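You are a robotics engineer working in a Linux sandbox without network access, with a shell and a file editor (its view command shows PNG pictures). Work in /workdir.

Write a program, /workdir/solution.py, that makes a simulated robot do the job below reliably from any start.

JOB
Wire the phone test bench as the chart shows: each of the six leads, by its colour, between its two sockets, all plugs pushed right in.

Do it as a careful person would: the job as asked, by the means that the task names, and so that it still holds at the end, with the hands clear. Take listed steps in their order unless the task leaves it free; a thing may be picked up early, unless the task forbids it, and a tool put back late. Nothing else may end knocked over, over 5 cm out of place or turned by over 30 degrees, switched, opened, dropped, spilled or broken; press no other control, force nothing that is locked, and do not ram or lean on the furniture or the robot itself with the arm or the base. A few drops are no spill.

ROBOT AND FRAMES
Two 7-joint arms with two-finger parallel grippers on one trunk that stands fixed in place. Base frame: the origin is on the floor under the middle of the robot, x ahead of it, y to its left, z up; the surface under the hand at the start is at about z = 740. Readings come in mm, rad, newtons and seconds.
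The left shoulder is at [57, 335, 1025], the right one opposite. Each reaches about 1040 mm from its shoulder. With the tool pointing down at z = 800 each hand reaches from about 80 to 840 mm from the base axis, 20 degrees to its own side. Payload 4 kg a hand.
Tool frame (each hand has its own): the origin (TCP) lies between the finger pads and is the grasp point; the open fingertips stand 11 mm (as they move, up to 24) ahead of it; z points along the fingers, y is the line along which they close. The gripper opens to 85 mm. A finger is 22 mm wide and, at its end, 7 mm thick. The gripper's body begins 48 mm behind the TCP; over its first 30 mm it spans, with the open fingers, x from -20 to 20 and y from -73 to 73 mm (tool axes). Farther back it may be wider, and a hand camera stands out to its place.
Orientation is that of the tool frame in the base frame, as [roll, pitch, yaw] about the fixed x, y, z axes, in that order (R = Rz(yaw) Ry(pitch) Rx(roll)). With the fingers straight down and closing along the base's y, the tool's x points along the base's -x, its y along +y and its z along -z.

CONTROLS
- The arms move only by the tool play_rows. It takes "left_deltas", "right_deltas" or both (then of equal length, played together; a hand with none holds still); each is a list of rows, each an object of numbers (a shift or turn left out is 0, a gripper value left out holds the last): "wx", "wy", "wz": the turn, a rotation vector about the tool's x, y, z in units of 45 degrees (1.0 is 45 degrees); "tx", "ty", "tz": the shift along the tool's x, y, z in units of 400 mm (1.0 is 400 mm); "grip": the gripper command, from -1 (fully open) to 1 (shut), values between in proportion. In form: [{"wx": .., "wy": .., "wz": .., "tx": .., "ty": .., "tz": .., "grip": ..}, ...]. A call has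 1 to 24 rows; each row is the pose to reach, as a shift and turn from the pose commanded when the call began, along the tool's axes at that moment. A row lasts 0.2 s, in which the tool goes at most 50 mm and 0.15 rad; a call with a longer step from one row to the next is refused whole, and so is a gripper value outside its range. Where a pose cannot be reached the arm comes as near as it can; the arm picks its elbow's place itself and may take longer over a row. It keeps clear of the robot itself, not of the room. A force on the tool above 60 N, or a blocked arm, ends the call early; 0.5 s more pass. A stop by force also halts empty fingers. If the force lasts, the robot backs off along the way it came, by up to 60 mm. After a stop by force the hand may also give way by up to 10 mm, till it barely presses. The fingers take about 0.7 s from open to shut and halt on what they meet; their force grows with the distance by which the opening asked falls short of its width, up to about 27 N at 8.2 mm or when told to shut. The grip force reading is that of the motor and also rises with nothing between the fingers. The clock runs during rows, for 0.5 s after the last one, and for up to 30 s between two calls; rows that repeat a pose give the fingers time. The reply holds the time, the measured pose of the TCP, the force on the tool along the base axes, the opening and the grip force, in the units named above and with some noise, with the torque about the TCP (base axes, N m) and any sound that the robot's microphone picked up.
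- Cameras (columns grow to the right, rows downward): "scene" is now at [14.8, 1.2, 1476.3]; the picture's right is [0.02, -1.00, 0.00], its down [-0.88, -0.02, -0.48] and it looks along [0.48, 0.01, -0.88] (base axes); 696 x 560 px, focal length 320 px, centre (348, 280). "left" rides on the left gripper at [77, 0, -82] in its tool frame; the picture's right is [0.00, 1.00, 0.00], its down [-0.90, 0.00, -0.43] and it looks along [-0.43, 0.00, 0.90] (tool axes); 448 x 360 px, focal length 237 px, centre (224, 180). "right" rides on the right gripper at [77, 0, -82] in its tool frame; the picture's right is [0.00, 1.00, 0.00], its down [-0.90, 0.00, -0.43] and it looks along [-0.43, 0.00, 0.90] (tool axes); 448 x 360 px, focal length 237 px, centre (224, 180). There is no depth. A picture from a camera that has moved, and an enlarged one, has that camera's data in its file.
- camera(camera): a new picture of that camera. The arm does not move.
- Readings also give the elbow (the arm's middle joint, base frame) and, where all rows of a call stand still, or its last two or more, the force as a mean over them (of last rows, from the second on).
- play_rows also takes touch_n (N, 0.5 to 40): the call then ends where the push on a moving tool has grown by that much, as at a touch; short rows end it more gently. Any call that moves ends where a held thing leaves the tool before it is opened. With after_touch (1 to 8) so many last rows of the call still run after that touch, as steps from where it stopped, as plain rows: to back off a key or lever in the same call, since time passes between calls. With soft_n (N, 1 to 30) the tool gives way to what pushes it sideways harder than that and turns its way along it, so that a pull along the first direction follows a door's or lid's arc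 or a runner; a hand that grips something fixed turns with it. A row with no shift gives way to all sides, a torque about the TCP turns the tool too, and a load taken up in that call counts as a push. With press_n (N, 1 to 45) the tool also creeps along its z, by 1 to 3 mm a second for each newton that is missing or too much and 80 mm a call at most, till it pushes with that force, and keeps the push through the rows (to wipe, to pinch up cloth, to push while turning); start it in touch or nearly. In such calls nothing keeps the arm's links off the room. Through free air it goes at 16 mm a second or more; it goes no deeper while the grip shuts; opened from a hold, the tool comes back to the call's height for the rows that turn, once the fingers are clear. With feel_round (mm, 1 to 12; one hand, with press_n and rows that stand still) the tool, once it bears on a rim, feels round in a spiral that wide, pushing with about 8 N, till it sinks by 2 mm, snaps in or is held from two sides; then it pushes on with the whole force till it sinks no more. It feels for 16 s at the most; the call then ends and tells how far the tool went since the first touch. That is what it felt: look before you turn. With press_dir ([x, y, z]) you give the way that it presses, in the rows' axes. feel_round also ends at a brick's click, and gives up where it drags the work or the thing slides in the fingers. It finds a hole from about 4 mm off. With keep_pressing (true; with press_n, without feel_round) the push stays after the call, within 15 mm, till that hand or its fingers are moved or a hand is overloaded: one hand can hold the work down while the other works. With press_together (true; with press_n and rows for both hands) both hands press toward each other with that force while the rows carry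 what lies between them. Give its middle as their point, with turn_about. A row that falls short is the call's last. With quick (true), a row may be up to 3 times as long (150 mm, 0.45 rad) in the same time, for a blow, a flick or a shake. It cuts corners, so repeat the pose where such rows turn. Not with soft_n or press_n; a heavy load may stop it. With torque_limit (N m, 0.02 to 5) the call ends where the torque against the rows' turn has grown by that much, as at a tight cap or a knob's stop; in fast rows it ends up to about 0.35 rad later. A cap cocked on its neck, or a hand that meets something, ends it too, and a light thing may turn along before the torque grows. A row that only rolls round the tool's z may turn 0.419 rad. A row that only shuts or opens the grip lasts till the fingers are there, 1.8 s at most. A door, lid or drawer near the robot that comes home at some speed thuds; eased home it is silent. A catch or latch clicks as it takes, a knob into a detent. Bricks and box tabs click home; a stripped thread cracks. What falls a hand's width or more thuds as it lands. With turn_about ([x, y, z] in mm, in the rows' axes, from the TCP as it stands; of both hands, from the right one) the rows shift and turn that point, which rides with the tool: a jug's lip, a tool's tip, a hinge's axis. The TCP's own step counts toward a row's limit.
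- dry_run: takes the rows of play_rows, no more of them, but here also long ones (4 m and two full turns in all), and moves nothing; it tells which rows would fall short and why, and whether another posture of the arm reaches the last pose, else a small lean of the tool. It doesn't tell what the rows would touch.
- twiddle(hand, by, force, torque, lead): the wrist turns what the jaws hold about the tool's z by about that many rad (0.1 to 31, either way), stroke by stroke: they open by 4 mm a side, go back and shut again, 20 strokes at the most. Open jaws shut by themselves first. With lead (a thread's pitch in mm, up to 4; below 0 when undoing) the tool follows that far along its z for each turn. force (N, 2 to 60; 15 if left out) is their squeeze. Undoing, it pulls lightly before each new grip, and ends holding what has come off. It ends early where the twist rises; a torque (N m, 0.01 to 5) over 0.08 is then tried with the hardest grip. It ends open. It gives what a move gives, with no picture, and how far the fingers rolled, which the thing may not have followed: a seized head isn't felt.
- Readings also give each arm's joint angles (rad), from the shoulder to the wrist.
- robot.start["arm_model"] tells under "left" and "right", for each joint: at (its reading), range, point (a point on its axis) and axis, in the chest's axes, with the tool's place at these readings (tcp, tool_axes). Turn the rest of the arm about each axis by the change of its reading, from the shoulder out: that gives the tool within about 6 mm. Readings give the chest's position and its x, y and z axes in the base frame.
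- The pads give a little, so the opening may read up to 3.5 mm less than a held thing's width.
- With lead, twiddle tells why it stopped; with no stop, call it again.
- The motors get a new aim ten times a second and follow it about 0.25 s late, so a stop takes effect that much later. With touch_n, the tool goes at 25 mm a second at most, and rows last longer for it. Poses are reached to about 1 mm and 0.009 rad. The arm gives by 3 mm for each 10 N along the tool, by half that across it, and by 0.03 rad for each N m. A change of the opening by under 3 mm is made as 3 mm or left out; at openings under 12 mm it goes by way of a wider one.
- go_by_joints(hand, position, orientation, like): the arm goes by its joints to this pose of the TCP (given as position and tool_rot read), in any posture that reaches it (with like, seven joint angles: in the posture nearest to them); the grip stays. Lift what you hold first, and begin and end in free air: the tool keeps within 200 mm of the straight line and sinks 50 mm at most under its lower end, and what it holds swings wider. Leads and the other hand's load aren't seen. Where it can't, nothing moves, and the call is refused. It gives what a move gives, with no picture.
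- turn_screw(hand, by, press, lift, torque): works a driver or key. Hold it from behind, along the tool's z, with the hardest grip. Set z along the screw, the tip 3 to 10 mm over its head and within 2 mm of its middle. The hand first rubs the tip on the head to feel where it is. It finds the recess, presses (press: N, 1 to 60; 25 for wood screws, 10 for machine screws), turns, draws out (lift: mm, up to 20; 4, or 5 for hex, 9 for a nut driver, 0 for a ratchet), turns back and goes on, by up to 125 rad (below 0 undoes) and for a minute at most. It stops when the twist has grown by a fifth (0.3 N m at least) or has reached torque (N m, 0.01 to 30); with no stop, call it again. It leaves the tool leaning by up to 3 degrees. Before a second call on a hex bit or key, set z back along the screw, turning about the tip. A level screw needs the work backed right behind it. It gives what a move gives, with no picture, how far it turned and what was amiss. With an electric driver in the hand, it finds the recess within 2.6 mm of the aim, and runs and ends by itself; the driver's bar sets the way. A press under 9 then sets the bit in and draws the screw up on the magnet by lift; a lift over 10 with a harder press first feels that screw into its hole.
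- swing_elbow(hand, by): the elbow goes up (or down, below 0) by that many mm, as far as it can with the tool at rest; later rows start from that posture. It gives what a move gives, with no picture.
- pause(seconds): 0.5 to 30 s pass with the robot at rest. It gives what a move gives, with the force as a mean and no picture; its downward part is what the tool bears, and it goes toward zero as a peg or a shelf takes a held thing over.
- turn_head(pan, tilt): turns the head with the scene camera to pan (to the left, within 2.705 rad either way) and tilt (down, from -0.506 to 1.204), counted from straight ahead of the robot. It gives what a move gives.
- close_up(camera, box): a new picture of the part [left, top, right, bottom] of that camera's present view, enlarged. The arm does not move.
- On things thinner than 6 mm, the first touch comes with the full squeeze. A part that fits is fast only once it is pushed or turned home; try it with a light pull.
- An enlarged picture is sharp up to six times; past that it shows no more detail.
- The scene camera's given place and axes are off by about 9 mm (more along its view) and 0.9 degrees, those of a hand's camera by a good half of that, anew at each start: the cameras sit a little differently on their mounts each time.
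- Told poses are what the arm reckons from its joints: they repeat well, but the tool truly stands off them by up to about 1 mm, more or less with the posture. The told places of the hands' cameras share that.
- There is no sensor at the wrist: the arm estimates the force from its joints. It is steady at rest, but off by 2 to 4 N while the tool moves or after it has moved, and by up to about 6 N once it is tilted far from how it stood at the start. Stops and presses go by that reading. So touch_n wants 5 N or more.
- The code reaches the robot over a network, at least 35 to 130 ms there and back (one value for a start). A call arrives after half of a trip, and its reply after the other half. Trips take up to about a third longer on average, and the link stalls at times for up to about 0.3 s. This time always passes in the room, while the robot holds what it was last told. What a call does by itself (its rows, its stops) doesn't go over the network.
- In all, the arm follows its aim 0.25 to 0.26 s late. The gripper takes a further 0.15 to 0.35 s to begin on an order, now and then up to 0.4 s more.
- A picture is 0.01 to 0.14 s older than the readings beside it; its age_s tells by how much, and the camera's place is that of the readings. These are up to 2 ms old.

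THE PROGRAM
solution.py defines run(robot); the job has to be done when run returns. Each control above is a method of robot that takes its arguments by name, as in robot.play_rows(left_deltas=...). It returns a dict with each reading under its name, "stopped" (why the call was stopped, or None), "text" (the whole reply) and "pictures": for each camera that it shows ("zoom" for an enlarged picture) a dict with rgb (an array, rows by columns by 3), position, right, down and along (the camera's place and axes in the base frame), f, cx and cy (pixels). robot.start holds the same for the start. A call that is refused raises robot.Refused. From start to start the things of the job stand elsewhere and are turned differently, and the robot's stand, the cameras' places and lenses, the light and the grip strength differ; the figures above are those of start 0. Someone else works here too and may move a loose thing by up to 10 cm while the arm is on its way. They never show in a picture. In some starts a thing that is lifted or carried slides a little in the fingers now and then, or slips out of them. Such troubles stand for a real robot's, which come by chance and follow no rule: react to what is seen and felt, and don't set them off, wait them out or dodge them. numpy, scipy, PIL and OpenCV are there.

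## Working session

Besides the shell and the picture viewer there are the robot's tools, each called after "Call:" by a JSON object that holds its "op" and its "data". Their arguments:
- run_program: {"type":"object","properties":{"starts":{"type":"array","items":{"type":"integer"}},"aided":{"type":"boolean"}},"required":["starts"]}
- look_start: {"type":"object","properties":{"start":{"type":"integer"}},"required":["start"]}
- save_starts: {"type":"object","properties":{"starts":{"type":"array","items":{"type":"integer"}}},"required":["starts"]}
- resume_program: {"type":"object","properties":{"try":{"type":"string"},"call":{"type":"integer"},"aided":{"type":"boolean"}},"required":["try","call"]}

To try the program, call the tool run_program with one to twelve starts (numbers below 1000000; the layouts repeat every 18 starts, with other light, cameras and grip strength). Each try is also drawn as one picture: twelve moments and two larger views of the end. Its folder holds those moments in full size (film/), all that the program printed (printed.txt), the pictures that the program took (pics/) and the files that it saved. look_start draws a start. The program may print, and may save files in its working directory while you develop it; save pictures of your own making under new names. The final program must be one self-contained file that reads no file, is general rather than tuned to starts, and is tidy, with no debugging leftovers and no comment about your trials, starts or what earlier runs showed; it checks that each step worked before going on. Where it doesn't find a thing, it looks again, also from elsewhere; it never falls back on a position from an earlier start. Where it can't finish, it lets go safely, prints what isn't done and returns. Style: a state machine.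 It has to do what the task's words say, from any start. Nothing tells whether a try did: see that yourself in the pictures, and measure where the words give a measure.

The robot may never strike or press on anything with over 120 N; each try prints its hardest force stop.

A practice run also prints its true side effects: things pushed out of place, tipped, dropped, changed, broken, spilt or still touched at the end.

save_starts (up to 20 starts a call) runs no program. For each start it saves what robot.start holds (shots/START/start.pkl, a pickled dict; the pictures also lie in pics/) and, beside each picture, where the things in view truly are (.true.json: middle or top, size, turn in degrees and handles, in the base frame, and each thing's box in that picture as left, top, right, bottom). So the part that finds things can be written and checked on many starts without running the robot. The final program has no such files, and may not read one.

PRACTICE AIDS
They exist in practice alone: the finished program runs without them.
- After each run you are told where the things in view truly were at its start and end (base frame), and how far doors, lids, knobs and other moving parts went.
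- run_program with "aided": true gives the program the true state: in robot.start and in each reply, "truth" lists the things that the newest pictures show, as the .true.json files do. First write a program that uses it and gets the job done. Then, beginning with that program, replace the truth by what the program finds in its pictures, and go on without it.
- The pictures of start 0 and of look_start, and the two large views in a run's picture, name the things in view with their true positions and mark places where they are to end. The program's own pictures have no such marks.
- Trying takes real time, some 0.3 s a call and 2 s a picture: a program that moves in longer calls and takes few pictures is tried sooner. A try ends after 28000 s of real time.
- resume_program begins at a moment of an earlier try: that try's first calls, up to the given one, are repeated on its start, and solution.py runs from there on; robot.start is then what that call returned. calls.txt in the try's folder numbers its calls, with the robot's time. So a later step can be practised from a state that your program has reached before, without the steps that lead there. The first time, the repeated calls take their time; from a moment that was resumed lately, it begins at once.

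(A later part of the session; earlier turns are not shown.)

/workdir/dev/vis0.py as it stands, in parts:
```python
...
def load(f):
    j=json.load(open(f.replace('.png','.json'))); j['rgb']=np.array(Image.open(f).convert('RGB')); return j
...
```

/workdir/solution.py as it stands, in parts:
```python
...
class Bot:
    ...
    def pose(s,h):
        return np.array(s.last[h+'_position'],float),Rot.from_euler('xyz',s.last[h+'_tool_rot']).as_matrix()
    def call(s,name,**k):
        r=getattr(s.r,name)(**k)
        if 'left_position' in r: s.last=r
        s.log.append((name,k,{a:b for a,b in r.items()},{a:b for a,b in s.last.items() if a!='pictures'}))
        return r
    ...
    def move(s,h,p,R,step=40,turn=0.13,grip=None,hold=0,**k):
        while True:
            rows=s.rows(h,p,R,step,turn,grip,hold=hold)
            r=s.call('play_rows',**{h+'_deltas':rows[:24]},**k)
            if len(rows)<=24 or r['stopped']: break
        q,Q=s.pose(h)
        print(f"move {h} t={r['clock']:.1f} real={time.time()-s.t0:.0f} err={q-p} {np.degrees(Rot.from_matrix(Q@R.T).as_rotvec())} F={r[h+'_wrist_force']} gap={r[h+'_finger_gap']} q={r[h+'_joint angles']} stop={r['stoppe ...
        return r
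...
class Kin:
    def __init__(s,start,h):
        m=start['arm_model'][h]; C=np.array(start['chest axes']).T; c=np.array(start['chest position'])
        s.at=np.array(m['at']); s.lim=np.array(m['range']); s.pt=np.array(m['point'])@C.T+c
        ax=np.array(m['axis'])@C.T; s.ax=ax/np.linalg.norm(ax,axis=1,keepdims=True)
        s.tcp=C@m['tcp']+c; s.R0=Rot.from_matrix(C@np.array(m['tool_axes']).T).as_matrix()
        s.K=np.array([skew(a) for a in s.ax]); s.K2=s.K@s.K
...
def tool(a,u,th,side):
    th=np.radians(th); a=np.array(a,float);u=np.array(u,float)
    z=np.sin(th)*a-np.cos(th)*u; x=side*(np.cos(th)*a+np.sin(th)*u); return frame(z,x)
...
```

View /tmp/a.png

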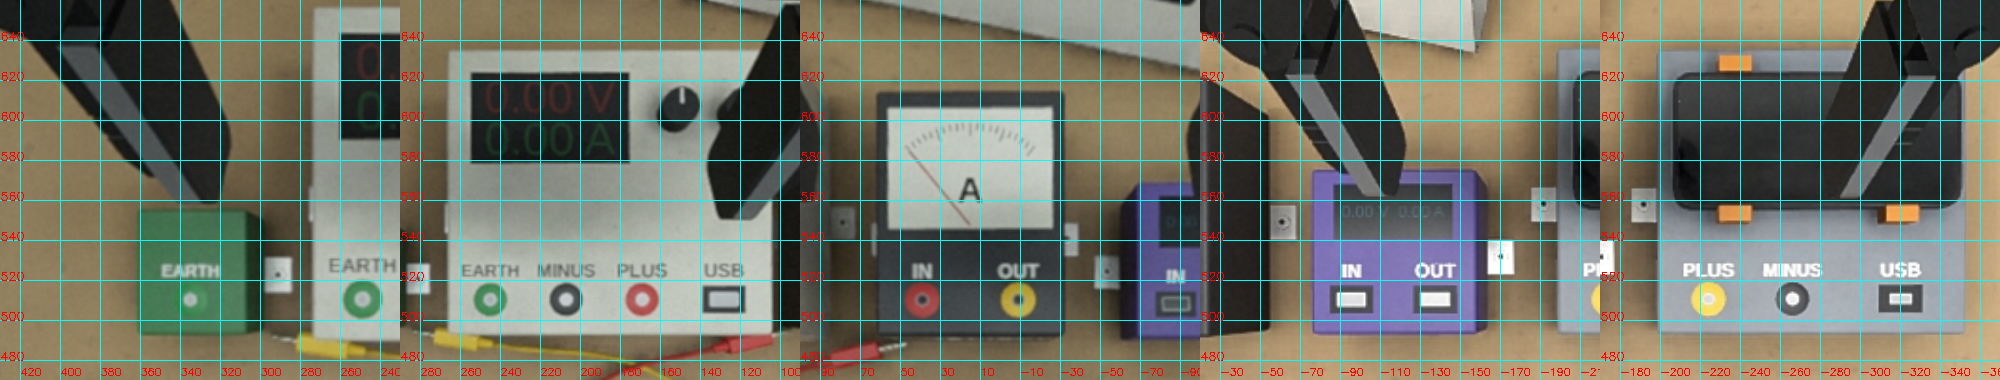

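```bash
mkdir -p /workdir/dev/src && cd /workdir/dev/src && cat > 10_base.py <<'E'
"""Wire the phone test bench: six leads, twelve plugs, one plug at a time.

The sockets face up and the plugs lie flat.  A plug is therefore taken by its
sides with the hand leaning back over its cord, turned upright, and pushed in
with the hand leaning the other way.  Lengths are in mm, in the base frame
unless a name says otherwise.
"""
from collections import namedtuple
from itertools import product

import cv2
import numpy as np
from scipy import ndimage, sparse
from scipy.optimize import least_squares
from scipy.sparse.csgraph import dijkstra
from scipy.spatial.transform import Rotation

# ---------------------------------------------------------------- the equipment

X, Y, Z = np.eye(3)
TABLE_Z = 740.0

# A plug's frame: origin in the middle of the body's front face, x towards the
# tip, y across its width, z through its thickness.
Shape = namedtuple("Shape", "length width height pin pin_width pin_height neck")
SHAPES = {
    "banana": Shape(28.0, 11.0, 11.0, 16.0, 4.0, 4.0, 9.0),
    "usb_a": Shape(26.0, 16.0, 9.0, 9.0, 12.0, 4.5, 9.0),
    "usb_c": Shape(26.0, 13.0, 9.0, 7.0, 8.4, 2.6, 9.0),
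}

# The bench's frame: origin on the table under the row of sockets, y along the row.
Socket = namedtuple("Socket", "kind y z")
SOCKETS = {
    "earth point": Socket("banana", 335.0, 30.0),
    "supply earth": Socket("banana", 245.0, 64.0),
    "supply minus": Socket("banana", 207.0, 64.0),
    "supply plus": Socket("banana", 169.0, 64.0),
    "supply usb": Socket("usb_a", 128.0, 64.0),
    "meter in": Socket("banana", 39.0, 46.0),
    "meter out": Socket("banana", -9.0, 46.0),
    "tester in": Socket("usb_a", -94.0, 31.5),
    "tester out": Socket("usb_a", -136.0, 31.5),
    "phone plus": Socket("banana", -223.0, 33.0),
    "phone minus": Socket("banana", -265.0, 33.0),
    "phone usb": Socket("usb_c", -319.0, 33.0),
}
Case = namedtuple("Case", "right left back height paint")
CASES = [
    Case(308, 362, 45, 30, (70, 130, 85)),
    Case(104, 266, 125, 64, (205, 205, 195)),
    Case(-32, 62, 105, 46, (70, 70, 72)),
    Case(-156, -75, 65, 32, (100, 80, 160)),
    Case(-352, -198, 125, 33, (120, 125, 132)),
]
CASE_FRONT = -17.0
TABLE_EDGE = -265.0
TABLE_PAINT = (185, 152, 108)

# The wiring chart: each lead's two sockets, and the length of its cord.
Lead = namedtuple("Lead", "sockets length")
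CHART = {
    "green": Lead(("earth point", "supply earth"), 250.0),
    "red": Lead(("supply plus", "meter in"), 270.0),
    "white": Lead(("supply usb", "tester in"), 345.0),
    "yellow": Lead(("meter out", "phone plus"), 355.0),
    "blue": Lead(("tester out", "phone usb"), 315.0),
    "black": Lead(("supply minus", "phone minus"), 590.0),
}
COLOUR_OF = {socket: colour for colour, lead in CHART.items() for socket in lead.sockets}


class Trouble(Exception):
    """A step did not work; the state machine decides how to go on."""


# --------------------------------------------------------------------- geometry

def unit(v):
    v = np.asarray(v, float)
    return v / (np.linalg.norm(v, axis=-1, keepdims=True) + 1e-12)


def turn(axis, degrees):
    return Rotation.from_rotvec(np.radians(degrees) * unit(axis)).as_matrix()


def axes_from(x, z):
    """Right-handed axes with this x, and z as near to the given one as can be."""
    x = unit(x)
    y = unit(np.cross(z, x))
    return np.column_stack([x, y, np.cross(x, y)])


def rotation_vector(matrix):
    v = np.stack([matrix[..., 2, 1] - matrix[..., 1, 2], matrix[..., 0, 2] - matrix[..., 2, 0],
                  matrix[..., 1, 0] - matrix[..., 0, 1]], -1)
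    cosine = np.trace(matrix, axis1=-2, axis2=-1) - 1
    return unit(v) * np.arctan2(np.linalg.norm(v, axis=-1), cosine)[..., None]


class Pose:
    """A position p and axes R."""

    def __init__(self, p, R):
        self.p, self.R = np.asarray(p, float), np.asarray(R, float)

    def __matmul__(self, other):
        return Pose(self.p + self.R @ other.p, self.R @ other.R)

    def __add__(self, shift):
        return Pose(self.p + shift, self.R)

    def inverse(self):
        return Pose(-self.R.T @ self.p, self.R.T)

    def at(self, *points):
        """Where a point, given as x, y, z, or an array of points of this frame is."""
        return self.p + np.asarray(points if len(points) == 3 else points[0], float) @ self.R.T

    def steps_to(self, other, stride, swing):
        """Evenly spaced poses up to the other one, or that many if swing is None."""
        twist = Rotation.from_matrix(self.R.T @ other.R).as_rotvec()
        count = stride if swing is None else int(np.ceil(max(
            np.linalg.norm(other.p - self.p) / stride, np.linalg.norm(twist) / swing, 1e-3)))
        shares = np.arange(1, count + 1) / count
        turns = Rotation.from_rotvec(shares[:, None] * twist).as_matrix()
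        return [Pose(self.p + s * (other.p - self.p), self.R @ T) for s, T in zip(shares, turns)]


DOWN = axes_from(-X, -Z)


# --------------------------------------------------------------------- pictures

class Picture:
    """A picture with its camera's pose, which can be set right by a calibration."""

    def __init__(self, data, error=np.zeros(6)):
        self.data = data
        self.rgb = np.asarray(data["rgb"])[..., :3]
        self.focal, self.centre = data["f"], np.array([data["cx"], data["cy"]])
        self.size = np.array(self.rgb.shape[1::-1])
        axes = np.column_stack([data["right"], data["down"], data["along"]])
        self.told = Pose(data["position"], Rotation.from_matrix(axes).as_matrix())
        self.pose = self.told @ Pose(error[:3], Rotation.from_rotvec(error[3:]).as_matrix())

    def project(self, points):
        local = (np.asarray(points, float) - self.pose.p) @ self.pose.R
        return self.focal * local[..., :2] / np.maximum(local[..., 2:], 1.0) + self.centre

    def shows(self, points, border=0.0):
        pixels = self.project(points)
        return np.all((pixels > border) & (pixels < self.size - border), axis=-1)

    def mm_per_pixel(self, point):
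        return (point - self.pose.p) @ self.pose.R[:, 2] / self.focal

    def sample(self, points, image=None):
        """The image's values where a two-dimensional array of points appears."""
        return sample(self.rgb if image is None else image, self.project(points))


def sample(image, pixels):
    where = (pixels - 0.5).astype(np.float32)
    return cv2.remap(image, where, None, cv2.INTER_LINEAR, borderMode=cv2.BORDER_REPLICATE)


def level_grid(corner, size, step):
    """Points of a level rectangle; the first index runs along x, the second along y."""
    xs, ys = np.arange(0, size[0] + 1e-6, step), np.arange(0, size[1] + 1e-6, step)
    return corner + xs[:, None, None] * X + ys[None, :, None] * Y


def edge_field(image, blur, floor):
    """Each pixel's edge direction as (cos 2a, sin 2a), of length near 1 on a clear edge."""
    smooth = cv2.GaussianBlur(np.sqrt(image.astype(np.float32)), (0, 0), blur)
    down, right = np.gradient(smooth, axis=(0, 1))
    field = np.stack([(right ** 2 - down ** 2).sum(-1), (2 * right * down).sum(-1)], -1)
    return field / (np.linalg.norm(field, axis=-1, keepdims=True) + floor)


class Cameras:
    """Takes pictures and keeps what is known of each camera's mounting error."""

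    def __init__(self, robot):
        self.robot = robot
        self.error = {name: np.zeros(6) for name in ("scene", "left", "right")}

    def whole(self, name):
        return Picture(self.robot.camera(camera=name)["pictures"][name], self.error[name])

    def enlarge(self, name, view, points):
        """A close-up of the part of that camera's present view that holds the points."""
        pixels = view.project(points)
        low, high = pixels.min(0), pixels.max(0)
        half = view.size * np.clip(np.max((high - low) / view.size), 1 / 6, 1) / 2
        middle = np.clip((low + high) / 2, half, view.size - half)
        box = [round(float(v), 1) for v in np.r_[middle - half, middle + half]]
        return Picture(self.robot.close_up(camera=name, box=box)["pictures"]["zoom"], self.error[name])


def cube_round(point, half):
    return point + np.array(list(product((-1, 1), repeat=3))) * half


E
cat > 20_arm.py <<'E'
# ------------------------------------------------------------- arms and the room

FINGER_END = 23.5     # how far the nearly shut fingertips stand ahead of the TCP
FINGER_HALF = 11.0    # half a finger's width
JOINT_ROOM = np.array([1.0, 1.0, 1.0, 2.5, 1.0, 1.5, 1.0])   # weights of the joints' margins


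def hand_balls(gap):
    """Balls (x, y, z, radius) in the tool frame that cover the hand; the fingertips first."""
    half = gap / 2
    fingers = [(7, half + 4, 19.5, 4), (6, half + 7, 10, 6.5), (6, half + 7, -5, 7),
               (6, half + 11, -22, 10), (4, half + 25, -27, 10), (5, half / 2 + 42, -46, 13),
               (4, half / 4 + 55, -66, 12)]
    balls = [(sx * x, sy * y, z, r) for x, y, z, r in fingers for sx in (-1, 1) for sy in (-1, 1)]
    for side in (-1, 1):
        balls += [(0, 20 * side, -66, 22), (-44, 9 * side, -92, 14), (-44, 9 * side, -110, 14),
                  (56, 24 * side, -152, 28)]
    balls += [(0, 0, -95, 34), (0, 0, -125, 39), (0, 0, -165, 41), (0, 0, -210, 46), (0, 0, -255, 48),
              (81, 0, -98, 19), (55, 0, -113, 11)]
    return np.array(balls, float)


class Chain:
    """An arm's kinematics, for one posture or for an array of them."""

    def __init__(self, start, name):
        model = start["arm_model"][name]
        chest = Pose(start["chest position"], np.array(start["chest axes"]).T)
        self.rest, self.limits = np.array(model["at"]), np.array(model["range"])
        self.points, self.axes = chest.at(model["point"]), unit(np.array(model["axis"]) @ chest.R.T)
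        self.tool = chest @ Pose(model["tcp"], Rotation.from_matrix(np.array(model["tool_axes"]).T).as_matrix())
        self.cross = np.array([np.cross(axis, -np.eye(3)) for axis in self.axes])

    def forward(self, q):
        """The tool's position and axes, and each joint's point and axis."""
        change = (np.asarray(q, float) - self.rest)[..., None, None]
        turns = np.eye(3) + np.sin(change) * self.cross + (1 - np.cos(change)) * (self.cross @ self.cross)
        R = np.broadcast_to(np.eye(3), change.shape[:-3] + (3, 3))
        shift, points, axes = 0.0, [], []
        for i in range(7):
            points.append(R @ self.points[i] + shift)
            axes.append(R @ self.axes[i])
            R = R @ turns[..., i, :, :]
            shift = points[-1] - R @ self.points[i]
        return R @ self.tool.p + shift, R @ self.tool.R, np.stack(points, -2), np.stack(axes, -2)

    def solve(self, q, p, R, rounds, bounded=False):
        """Least joint motion to a pose, as the arm does it: postures, and how far they miss."""
        for _ in range(rounds):
            at, axes_now, points, axes = self.forward(q)
            columns = np.concatenate([np.cross(axes, at[..., None, :] - points) / 300, axes], -1)
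            miss = np.concatenate([(p - at) / 300, rotation_vector(R @ axes_now.swapaxes(-1, -2))], -1)
            normal = columns.swapaxes(-1, -2) @ columns + 5e-4 * np.eye(6)
            step = (columns @ np.linalg.solve(normal, miss[..., None]))[..., 0]
            q = q + step / np.maximum(1, 2 * np.abs(step).max(-1, keepdims=True))
            if bounded:
                q = np.clip(q, *self.limits.T)
        return q, np.linalg.norm(miss, axis=-1)

    def margin(self, q):
        """How far a posture is from the joints' ends and from a straight elbow (rad)."""
        room = np.minimum(q - self.limits[:, 0], self.limits[:, 1] - q) * JOINT_ROOM
        return np.minimum(room.min(-1), q[..., 3] - 0.3)

    def balls(self, q):
        """Balls that cover the upper arm and the forearm."""
        points = self.forward(q)[2]
        shoulder, elbow, wrist = points[..., 1:2, :], points[..., 3:4, :], points[..., 5:6, :]
        shares = np.array([[0.35], [0.68], [1.0]])
        centres = np.concatenate([shoulder + shares * (elbow - shoulder), elbow + shares * (wrist - elbow)], -2)
        return centres, np.full(6, 58.0)


class Room:
    """What hands and arms have to keep clear of, as boxes (low corner, high corner)."""

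    def __init__(self):
        self.boxes = np.array([[(-90, -90, 0), (90, 90, 1600)]], float)

    def furnish(self, origin, plugged):
        """Put in the instruments, the standing plugs, the chart and the next workplaces."""
        boxes = [[(CASE_FRONT, c.right, 0), (c.back, c.left, c.height)] for c in CASES]
        boxes += [[(78, 108, 0), (108, 166, 80)], [(40, -352, 0), (125, -198, 47)],
                  [(125, -300, 0), (500, 330, 110)], [(170, -300, 0), (500, 330, 320)],
                  [(170, -1500, 0), (500, -620, 320)], [(150, 560, 0), (500, 1500, 320)],
                  [(TABLE_EDGE, 545, 0), (500, 1500, 50)], [(-90, 590, 0), (500, 1500, 230)],
                  [(-110, -1500, 0), (500, -600, 80)]]
        for name in plugged:
            socket = SOCKETS[name]
            boxes.append([(-6, socket.y - 8, 0), (6, socket.y + 8, socket.z + 42)])
        self.boxes = np.concatenate([self.boxes[:1], np.array(boxes, float) + origin])

    def clearance(self, centres, radii, table=True):
        """The least gap between the balls (last axis but one of centres) and the room."""
        flat = centres.reshape(-1, 3)
        low, high = flat.min(0) - radii.max() - 60, flat.max(0) + radii.max() + 60
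        gaps = centres[..., 2] - TABLE_Z if table else np.full(centres.shape[:-1], 1e3)
        for box in self.boxes[np.all((self.boxes[:, 0] < high) & (self.boxes[:, 1] > low), axis=1)]:
            outside = np.maximum(np.maximum(box[0] - centres, centres - box[1]), 0)
            gaps = np.minimum(gaps, np.sqrt((outside ** 2).sum(-1)))
        return (gaps - radii).min(-1)

    def hand_clearance(self, p, R, gap):
        """The same for a hand at these poses; its fingers may come down to the table."""
        balls = hand_balls(gap)
        centres = p[..., None, :] + balls[:, :3] @ R.swapaxes(-1, -2)
        return np.minimum(self.clearance(centres[..., :12, :], balls[:12, 3], table=False),
                          self.clearance(centres[..., 12:, :], balls[12:, 3]))


class Arm:
    """One arm: its readings, the pose last commanded, and its moves."""

    def __init__(self, robot, name, room, cameras):
        self.robot, self.name, self.room, self.cameras = robot, name, room, cameras
        self.side = 1 if name == "left" else -1
        self.chain = Chain(robot.start, name)
        self.reading = robot.start
        self.aim = self.pose
        self.first_picture = robot.start["pictures"][name]
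        self.mount = self.pose.inverse() @ Picture(self.first_picture).told
        self.other = None
        self.parked = False
        self.parking = Pose((330, 560 * self.side, 1130), turn(Z, 45 * self.side) @ DOWN)
        seed = np.array([-0.9, 0.4, -0.6, 1.7, 0.2, 1.2, 2.2])
        self.parking_posture = self.chain.solve(seed, self.parking.p, self.parking.R, 30, True)[0]

    @property
    def pose(self):
        rot = Rotation.from_euler("xyz", self.reading[self.name + "_tool_rot"])
        return Pose(self.reading[self.name + "_position"], rot.as_matrix())

    @property
    def joints(self):
        return np.array(self.reading[self.name + "_joint angles"])

    @property
    def gap(self):
        return self.reading[self.name + "_finger_gap"]

    @property
    def force(self):
        return np.array(self.reading[self.name + "_wrist_force"])

    def play(self, poses, gap=None, **options):
        """Go through the poses, one a row; returns why the arm stopped short, or None."""
        for first in range(0, len(poses), 20):
            part, rows = poses[first:first + 20], []
            for pose in part:
                step = self.aim.inverse() @ pose
                values = np.r_[step.p / 400, Rotation.from_matrix(step.R).as_rotvec() / (np.pi / 4)]
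                rows.append(dict(zip(("tx", "ty", "tz", "wx", "wy", "wz"), map(float, values))))
                if gap is not None:
                    rows[-1]["grip"] = float(np.clip(1 - gap / 42.5, -1, 1))
            self.reading = self.robot.play_rows(**{self.name + "_deltas": rows}, **options)
            self.parked = False
            self.aim = self.pose if self.reading["stopped"] else part[-1]
            if self.reading["stopped"]:
                return self.reading["stopped"]
        return None

    def rows_through(self, stations, stride, swing):
        poses = [self.aim]
        for station in stations:
            poses += poses[-1].steps_to(station, stride, swing)
        return poses[1:]

    def move(self, *stations, stride=30.0, swing=0.12, rest=1, gap=None):
        """Move in straight lines through free air, and make sure of having arrived."""
        stop = self.play(self.rows_through(stations, stride, swing) + [stations[-1]] * rest, gap)
        if stop or np.linalg.norm(self.pose.p - stations[-1].p) > 8:
            self.aim = self.pose
            raise Trouble(f"the {self.name} arm did not arrive: {stop}")

    def set_gap(self, gap):
        self.play([self.aim], gap)

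    def look(self, points):
        """A close-up of the points from the hand's camera, and the tool's pose in it."""
        camera = self.pose @ self.mount
        view = dict(self.first_picture, position=camera.p, **dict(zip(("right", "down", "along"), camera.R.T)))
        picture = self.cameras.enlarge(self.name, Picture(view, self.cameras.error[self.name]), points)
        return picture, picture.told @ self.mount.inverse()

    def body_clearance(self, q):
        """The least gap between the arm's links and the room or the other arm."""
        centres, radii = self.chain.balls(q)
        p, R = self.chain.forward(q)[:2]
        hand = p[..., None, :] + np.array([[0, 0, -60.0], [0, 0, -170]]) @ R.swapaxes(-1, -2)
        others = np.vstack([self.other.chain.balls(self.other.joints)[0], self.other.chain.points[:2],
                            self.other.pose.at([(0, 0, -30), (0, 0, -160)])])
        apart = np.linalg.norm(np.concatenate([centres, hand], -2)[..., None, :] - others, axis=-1)
        return np.minimum(self.room.clearance(centres, radii), apart.min((-1, -2)) - 140)

    def postures(self, p, R, count):
        """Up to count elbow-up postures for each pose: the postures and their poses' indices."""
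        rng = np.random.default_rng(count)
        seeds = rng.uniform([-1.2, 0.4, -1.7, 1.0, -2.6, -1.6, -2.6], [1.2, 1.4, 0.7, 2.3, 2.6, 1.6, 2.6],
                            (len(p) * count, 7))
        index = np.repeat(np.arange(len(p)), count)
        q, miss = self.chain.solve(seeds, p[index], R[index], 14, True)
        elbow = self.chain.forward(q)[2][:, 3]
        good = (miss < 2e-3) & (q[:, 1] > 0.15) & (np.abs(q[:, 2]) < 2.0) & (self.chain.margin(q) > 0.08)
        good &= (elbow[:, 2] > TABLE_Z + 270) & (elbow[:, 1] * self.side > 130)
        return q[good], index[good]

    def swing_is_clear(self, start, end):
        """Whether going by the joints from one posture to another keeps off the room."""
        q = start + np.linspace(0, 1, 25)[:, None] * (end - start)
        p, R = self.chain.forward(q)[:2]
        hand = self.room.hand_clearance(p, R, 40.0)
        lowest = min(p[0, 2], p[-1, 2], TABLE_Z + 200) - 15
        return (hand.min() > min(hand[0], hand[-1], 30) - 8 and p[:, 2].min() > lowest
                and self.body_clearance(q).min() > 0)

    def swing(self, posture, depth=0):
        """Go by the joints, in several legs where the arm refuses a long one."""
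        p, R = self.chain.forward(posture)[:2]
        angles = Rotation.from_matrix(R).as_euler("xyz")
        try:
            self.reading = self.robot.go_by_joints(hand=self.name, position=p.tolist(),
                                                   orientation=angles.tolist(), like=posture.tolist())
        except self.robot.Refused as refusal:
            if depth == 3:
                raise Trouble(f"the {self.name} arm refuses: {refusal}") from None
            self.swing((self.joints + posture) / 2, depth + 1)
            self.swing(posture, depth + 1)
            return
        self.parked = False
        self.aim = self.pose if self.reading["stopped"] else Pose(p, R)
        if self.reading["stopped"]:
            raise Trouble(f"the {self.name} arm was stopped: {self.reading['stopped']}")

    def raised(self, posture):
        """The posture after lifting the hand to well above everything on the table."""
        p, R = self.chain.forward(posture)[:2]
        for height in np.linspace(p[2], max(p[2], TABLE_Z + 300), 6):
            higher, miss = self.chain.solve(posture, np.r_[p[:2], height], R, 4)
            if miss > 0.01 or self.chain.margin(higher) < 0.03:
                break
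            posture = higher
        return posture

    def travel(self, posture):
        """Go to a posture through free air, by the first way that is clear."""
        here, high_here, high_there = self.joints, self.raised(self.joints), self.raised(posture)
        tucked = (high_here + high_there) / 2 - np.array([0, 0.45, 0, 0, 0, 0, 0])
        for way in ([], [high_there], [high_here], [high_here, high_there], [high_here, tucked, high_there]):
            legs = [here] + way + [posture]
            if all(self.swing_is_clear(a, b) for a, b in zip(legs, legs[1:])):
                for leg in legs[1:]:
                    if np.abs(leg - self.joints).max() > 0.02:
                        self.swing(leg)
                return
        raise Trouble(f"no clear way for the {self.name} arm")

    def reach(self, pose):
        """Travel to a pose in the handiest posture; False if there is none."""
        q = self.postures(pose.p[None], pose.R[None], 60)[0]
        q = q[self.body_clearance(q) > 15] if len(q) else q
        if not len(q) or self.room.hand_clearance(pose.p, pose.R, 85.0) < 25:
            return False
        effort = np.abs(q - self.joints).max(1) - 2 * np.minimum(self.chain.margin(q), 0.3)
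        try:
            self.travel(q[np.argmin(effort)])
        except Trouble:
            return False
        return True

    def park(self):
        if not self.parked:
            self.travel(self.parking_posture)
            self.parked = True


E
cat > 30_bench.py <<'E'
# -------------------------------------------------------------------- the bench

def socket_outline(kind):
    """Points, normals and part numbers of a socket's collar and of its metal rim."""
    if kind == "banana":
        angles = np.arange(40) * np.pi / 20
        normals = np.tile(np.column_stack([np.cos(angles), np.sin(angles)]), (2, 1))
        return normals * np.repeat([8.45, 3.2], 40)[:, None], normals, np.repeat([0, 2], 40)
    rim = (3.5, 7.3) if kind == "usb_a" else (2.55, 5.45)
    points, normals, parts = [], [], []
    for (part, half), axis, sign in product(enumerate(((7.0, 11.3), rim)), (0, 1), (-1, 1)):
        along, across = np.eye(2)[1 - axis], sign * np.eye(2)[axis]
        for share in np.linspace(-0.8, 0.8, 10):
            points.append((across + share * along) * half)
            normals.append(across)
            parts.append(2 * part + axis)
    return np.array(points), np.array(normals), np.array(parts)


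def socket_response(picture, place, kind, reach, step):
    """How well a socket's outline fits at each level shift of up to reach from the place."""
    points, normals, _ = socket_outline(kind)
    half = int(13 / step)
    margin = reach + half * step
    patch = picture.sample(level_grid(place - margin * (X + Y), (2 * margin, 2 * margin), step))
    field = edge_field(patch, 1.1, 0.03)
    stamp = np.zeros((2 * half + 1, 2 * half + 1, 2), np.float32)
    cells = np.round(points / step).astype(int) + half
    doubled = np.column_stack([normals[:, 1] ** 2 - normals[:, 0] ** 2, 2 * normals[:, 0] * normals[:, 1]])
    np.add.at(stamp, (cells[:, 0], cells[:, 1]), doubled / len(points))
    return cv2.matchTemplate(field, stamp, cv2.TM_CCORR)


def centre_socket(picture, place, kind):
    """The exact middle of a socket that is nearly at the place, or None if it is not clear."""
    points, normals, parts = socket_outline(kind)
    image = cv2.GaussianBlur(picture.rgb.astype(np.float32), (0, 0), 0.7)
    offsets = np.linspace(-1.2, 1.2, 33)
    design = np.column_stack([normals, np.eye(4)[parts]])
    for _ in range(2):
        lines = np.pad(points[:, None] + normals[:, None] * offsets[:, None], ((0, 0), (0, 0), (0, 1)))
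        change = np.diff(picture.sample(place + lines, image), axis=1)
        edges = np.where(parts[:, None] < 2, np.linalg.norm(change, axis=-1), np.maximum(-change[..., 2], 0))
        peaks = np.maximum(edges - 0.6 * edges.max(1, keepdims=True), 0) + 1e-9
        found = peaks @ (offsets[1:] + offsets[:-1]) / 2 / peaks.sum(1)
        weights = np.ones(len(points))
        for _ in range(5):
            fit = np.linalg.lstsq(design * weights[:, None], found * weights, rcond=None)[0]
            weights = 1 / np.hypot(1, (found - design @ fit) / 0.12)
        place = place + np.r_[fit[:2], 0]
    return place if np.median(np.abs(found - design @ fit)) < 0.2 else None


class Bench:
    """Where the row of sockets is.  Sightings of it also calibrate the three cameras."""

    def __init__(self, cameras):
        self.cameras = cameras
        self.origin, self.yaw = None, 0.0
        self.offsets = np.zeros((len(SOCKETS), 3))
        self.sightings = []
        self.misfit = None

    def place(self, name):
        return self.places(self.origin, self.yaw, self.offsets)[list(SOCKETS).index(name)]

    @staticmethod
    def places(origin, yaw, offsets):
        layout = np.array([(0, socket.y, socket.z) for socket in SOCKETS.values()])
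        return origin + (layout + offsets) @ turn(Z, yaw).T

    def find_roughly(self, picture):
        """Match the instruments' colours in a view from the head."""
        step, corner, inset = 3.0, np.array([300.0, -650, TABLE_Z + 35]), np.array([70.0, 400, 35])
        view = picture.sample(level_grid(corner, (650, 1300), step)).astype(np.float32)
        model = level_grid(-inset, (170, 810), step)
        paint = np.broadcast_to(np.float32(TABLE_PAINT), model.shape).copy()
        for case in CASES:
            paint[(model[..., 0] > CASE_FRONT - 15) & (model[..., 0] < case.back)
                  & (model[..., 1] > case.right) & (model[..., 1] < case.left)] = case.paint

        def hues(image):
            logs = np.log(image + 10)
            return logs - 0.7 * logs.mean(-1, keepdims=True)

        match = cv2.matchTemplate(hues(view), hues(paint), cv2.TM_CCOEFF_NORMED)
        cell = np.unravel_index(match.argmax(), match.shape)
        if match.max() < 0.4:
            raise Trouble("the bench is not in view")
        self.origin = corner + np.r_[np.array(cell) * step, 0] + inset * (1, 1, -1)

    def sight(self, camera, picture, reach):
        """Find the sockets in a picture, first all together, then each by itself."""
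        step = 0.4
        names = [name for name in SOCKETS if picture.shows(cube_round(self.place(name), (11, 13, 0))).all()]
        if len(names) < 2:
            return 0
        maps = [socket_response(picture, self.place(n), SOCKETS[n].kind, reach, step) for n in names]
        loose = [ndimage.maximum_filter(m, 13) for m in maps]
        spread = np.array([SOCKETS[name].y for name in names])
        spread = (spread - spread.mean()) / max(np.ptp(spread), 1) / step
        best = None
        for stretch, slant in product((0, -6, 6, -12, 12, -18, 18), (0, -6, 6, -12, 12)):
            shifts = np.round(np.outer(spread, (slant, stretch))).astype(int)
            total = sum(ndimage.shift(m, -s, order=0) for m, s in zip(loose, shifts))
            total = ndimage.uniform_filter(total, 7)
            if best is None or total.max() > best[0]:
                best = total.max(), np.array(np.unravel_index(total.argmax(), total.shape)) + shifts
        count = 0
        for name, response, cell in zip(names, maps, best[1]):
            low = np.clip(cell - 10, 0, len(response) - 1)
            window = response[low[0]:low[0] + 21, low[1]:low[1] + 21]
            peak = low + np.unravel_index(window.argmax(), window.shape)
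            place = centre_socket(picture, self.place(name) + np.r_[peak * step - reach, 0], SOCKETS[name].kind)
            if window.max() > 0.4 and place is not None:
                self.sightings.append((camera, list(SOCKETS).index(name), picture, picture.project(place)))
                count += 1
        if count:
            self.adjust()
        return count

    def adjust(self):
        """Fit the cameras' errors and the sockets' places to all sightings."""
        names = list(self.cameras.error)
        camera = np.array([names.index(s[0]) for s in self.sightings])
        socket = np.array([s[1] for s in self.sightings])
        p, R = (np.array([getattr(s[2].told, part) for s in self.sightings]) for part in "pR")
        seen = np.array([(s[3] - s[2].centre) / s[2].focal for s in self.sightings])
        spread = np.array([[7, 7, 14, 0.012, 0.012, 0.012]] + [[4, 4, 9, 0.007, 0.007, 0.007]] * 2)
        noise = np.where(camera == 0, 0.5, 0.25)[:, None]

        def misses(values):
            errors = values[:18].reshape(3, 6) * spread
            points = self.places(values[18:21], values[21], values[22:].reshape(-1, 3))[socket]
            local = np.einsum("nij,ni->nj", R, points - p) - errors[camera, :3]
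            local = Rotation.from_rotvec(-errors[camera, 3:]).apply(local)
            return local[:, :2] - seen * local[:, 2:]

        def residuals(values):
            scaled = misses(values) / noise
            return np.r_[(scaled / (1 + (scaled / 3) ** 2) ** 0.25).ravel(), values[:18],
                         (values[20] - TABLE_Z) / 3, values[21] / 2, values[22:] / 0.3]

        errors = np.array([self.cameras.error[name] for name in names]) / spread
        values = least_squares(residuals, np.r_[errors.ravel(), self.origin, self.yaw, self.offsets.ravel()],
                               method="lm").x
        self.cameras.error = dict(zip(names, values[:18].reshape(3, 6) * spread))
        self.origin, self.yaw, self.offsets = values[18:21], values[21], values[22:].reshape(-1, 3)
        self.misfit = float(np.percentile(np.linalg.norm(misses(values), axis=1), 80))

    def survey_from_head(self):
        whole = self.cameras.whole("scene")
        self.find_roughly(whole)
        seen = 0
        for middle in (210, -210, 0):
            view = Picture(whole.data, self.cameras.error["scene"])
            picture = self.cameras.enlarge("scene", view, cube_round(self.origin + (0, middle, 45), (40, 165, 20)))
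            seen += self.sight("scene", picture, 22)
        if seen < 6:
            raise Trouble("the head's camera does not find the sockets")

    def survey_from_hand(self, arm):
        """Look at the sockets with the wrist turned in several ways, one view of each group."""
        groups = [[(210, 0, 0, 240), (170, 0, -12, 240), (130, -15, -20, 240)],
                  [(150, 55, -5, 230), (190, 45, -15, 230), (110, 30, -25, 230)],
                  [(-70, 0, -35, 230), (0, -25, -35, 230), (60, 0, -35, 230), (100, 0, -20, 230)],
                  [(90, -60, -10, 290), (150, -50, -15, 290), (40, -45, -25, 290)],
                  [(-190, -35, -30, 240), (-130, -45, -35, 260), (-60, -40, -30, 260), (30, -20, -15, 240)]]
        good_views = 0
        for group in groups:
            for along, yaw, pitch, distance in group:
                target = self.origin + (0, along * arm.side, 50)
                axes = turn(Z, yaw * arm.side) @ turn(Y, pitch) @ DOWN @ arm.mount.R
                if arm.reach(Pose(target - distance * axes[:, 2], axes) @ arm.mount.inverse()):
                    arm.play([arm.aim] * 2)
                    picture = arm.look(cube_round(target, (20, 105, 15)))[0]
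                    good_views += self.sight(arm.name, picture, 14 if good_views else 34) >= 2
                    break
        if good_views < 3 or self.misfit > 1.0:
            raise Trouble(f"the {arm.name} camera does not find the sockets")


E
cd ..; cat > dbg.py <<'E'


# ---- development only
import pickle as _pickle, time as _time, traceback as _tb
np.set_printoptions(precision=2, suppress=True, linewidth=200)
class Logged:
    def __init__(s, robot):
        s._r = robot; s.start = robot.start; s.Refused = robot.Refused; s.log = []; s.clock = 0; s.t0=_time.time()
    def __getattr__(s, name):
        f = getattr(s._r, name)
        def call(**k):
            try: r = f(**k)
            except s.Refused as e:
                s.log.append((name, k, 'REFUSED ' + str(e))); print('   refused', name, e); raise
            s.clock = r.get('clock', s.clock)
            rr = dict(r)
            if 'pictures' in rr:
                rr['pictures'] = {c: dict(p, rgb=cv2.imencode('.png', np.asarray(p['rgb']))[1]) for c, p in rr['pictures'].items()}
            s.log.append((name, k, rr))
            if r.get('stopped'): print('   stopped', len(s.log), name, r['stopped'])
            return r
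        return call
    def save(s, **extra):
        _pickle.dump(dict(start=s.start, log=s.log, **extra), open('log.pkl', 'wb'))
E
cat > e4.py <<'E'
def run(robot):
    robot=Logged(robot); out={}
    try:
        room=Room(); cams=Cameras(robot); arms=[Arm(robot,n,room,cams) for n in ('left','right')]
        arms[0].other,arms[1].other=arms[1],arms[0]
        for a in arms: a.park(); print(a.joints,a.parking_posture)
        robot.turn_head(pan=0.0,tilt=0.95)
        b=Bench(cams); b.survey_from_head(); print('head',b.origin,b.yaw,len(b.sightings),b.misfit)
        room.furnish(b.origin,[])
        for a in arms:
            b.survey_from_hand(a); a.park(); print(a.name,b.origin,b.yaw,len(b.sightings),b.misfit,robot.clock)
        for k,v in cams.error.items(): print(k,v[:3],np.degrees(v[3:]))
        print('offsets',b.offsets.T)
        w=cams.whole('scene')
        for y in (340,0,-340): cams.enlarge('scene',w,cube_round(b.origin+(-75,y,10),(215,200,0)))
        cams.enlarge('scene',w,cube_round(b.origin+(280,20,140),(90,230,120)))
        out=dict(origin=b.origin,yaw=b.yaw,offsets=b.offsets,error=cams.error)
        print('real',_time.time()-robot.t0)
    finally: robot.save(**out)
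E
cat src/[123]0_*.py dbg.py e4.py > ../solution.py; cd ..; python3 - <<'E'
import pickle, solution as s, numpy as np
for i in range(18):
    st=pickle.load(open(f'shots/{i}/start.pkl','rb'))
    class R: start=st
    b=s.Bench(s.Cameras(R)); b.find_roughly(s.Picture(st['pictures']['scene']))
    room=s.Room(); arms=[s.Arm(R,n,room,b.cameras) for n in ('left','right')]; arms[0].other,arms[1].other=arms[1],arms[0]
    print(i,b.origin,[a.swing_is_clear(a.joints,a.parking_posture) for a in arms],arms[0].parking_posture,arms[1].parking_posture,arms[0].chain.forward(arms[0].joints+0.5)[0] if i==0 else '')
E
```

```text
0 [502.   2. 740.] [np.True_, np.True_] [-1.29  0.14 -0.68  1.47  0.09  1.56  2.97] [-1.29  0.14 -0.68  1.47  0.09  1.56  2.97] [405.72 422.48 855.03]
1 [508. -97. 740.] [np.True_, np.True_] [-1.29  0.14 -0.68  1.47  0.09  1.56  2.97] [-1.29  0.14 -0.68  1.47  0.09  1.56  2.97] 
2 [694. -31. 740.] [np.True_, np.True_] [-1.29  0.14 -0.68  1.47  0.09  1.56  2.97] [-1.29  0.14 -0.68  1.47  0.09  1.56  2.97] 
3 [595. -52. 740.] [np.True_, np.True_] [-1.29  0.14 -0.68  1.47  0.09  1.56  2.97] [-1.29  0.14 -0.68  1.47  0.09  1.56  2.97] 
4 [538. -97. 740.] [np.True_, np.True_] [-1.29  0.14 -0.68  1.47  0.09  1.56  2.97] [-1.29  0.14 -0.68  1.47  0.09  1.56  2.97] 
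5 [523. -49. 740.] [np.True_, np.True_] [-1.29  0.14 -0.68  1.47  0.09  1.56  2.97] [-1.29  0.14 -0.68  1.47  0.09  1.56  2.97] 
6 [ 580. -115.  740.] [np.True_, np.True_] [-1.29  0.14 -0.68  1.47  0.09  1.56  2.97] [-1.29  0.14 -0.68  1.47  0.09  1.56  2.97] 
7 [598.  -7. 740.] [np.True_, np.True_] [-1.29  0.14 -0.68  1.47  0.09  1.56  2.97] [-1.29  0.14 -0.68  1.47  0.09  1.56  2.97] 
8 [517.  -7. 740.] [np.True_, np.True_] [-1.29  0.14 -0.68  1.47  0.09  1.56  2.97] [-1.29  0.14 -0.68  1.47  0.09  1.56  2.97] 
9 [604. -52. 740.] [np.True_, np.True_] [-1.29  0.14 -0.68  1.47  0.09  1.56  2.97] [-1.29  0.14 -0.68  1.47  0.09  1.56  2.97] 
10 [601.  -4. 740.] [np.True_, np.True_] [-1.29  0.14 -0.68  1.47  0.09  1.56  2.97] [-1.29  0.14 -0.68  1.47  0.09  1.56  2.97] 
11 [568.  89. 740.] [np.True_, np.True_] [-1.29  0.14 -0.68  1.47  0.09  1.56  2.97] [-1.29  0.14 -0.68  1.47  0.09  1.56  2.97] 
12 [667.  -4. 740.] [np.True_, np.True_] [-1.29  0.14 -0.68  1.47  0.09  1.56  2.97] [-1.29  0.14 -0.68  1.47  0.09  1.56  2.97] Traceback (most recent call last):
  File "<stdin>", line 5, in <module>
  File "/workdir/solution.py", line 570, in find_roughly
    raise Trouble("the bench is not in view")
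solution.Trouble: the bench is not in view
```

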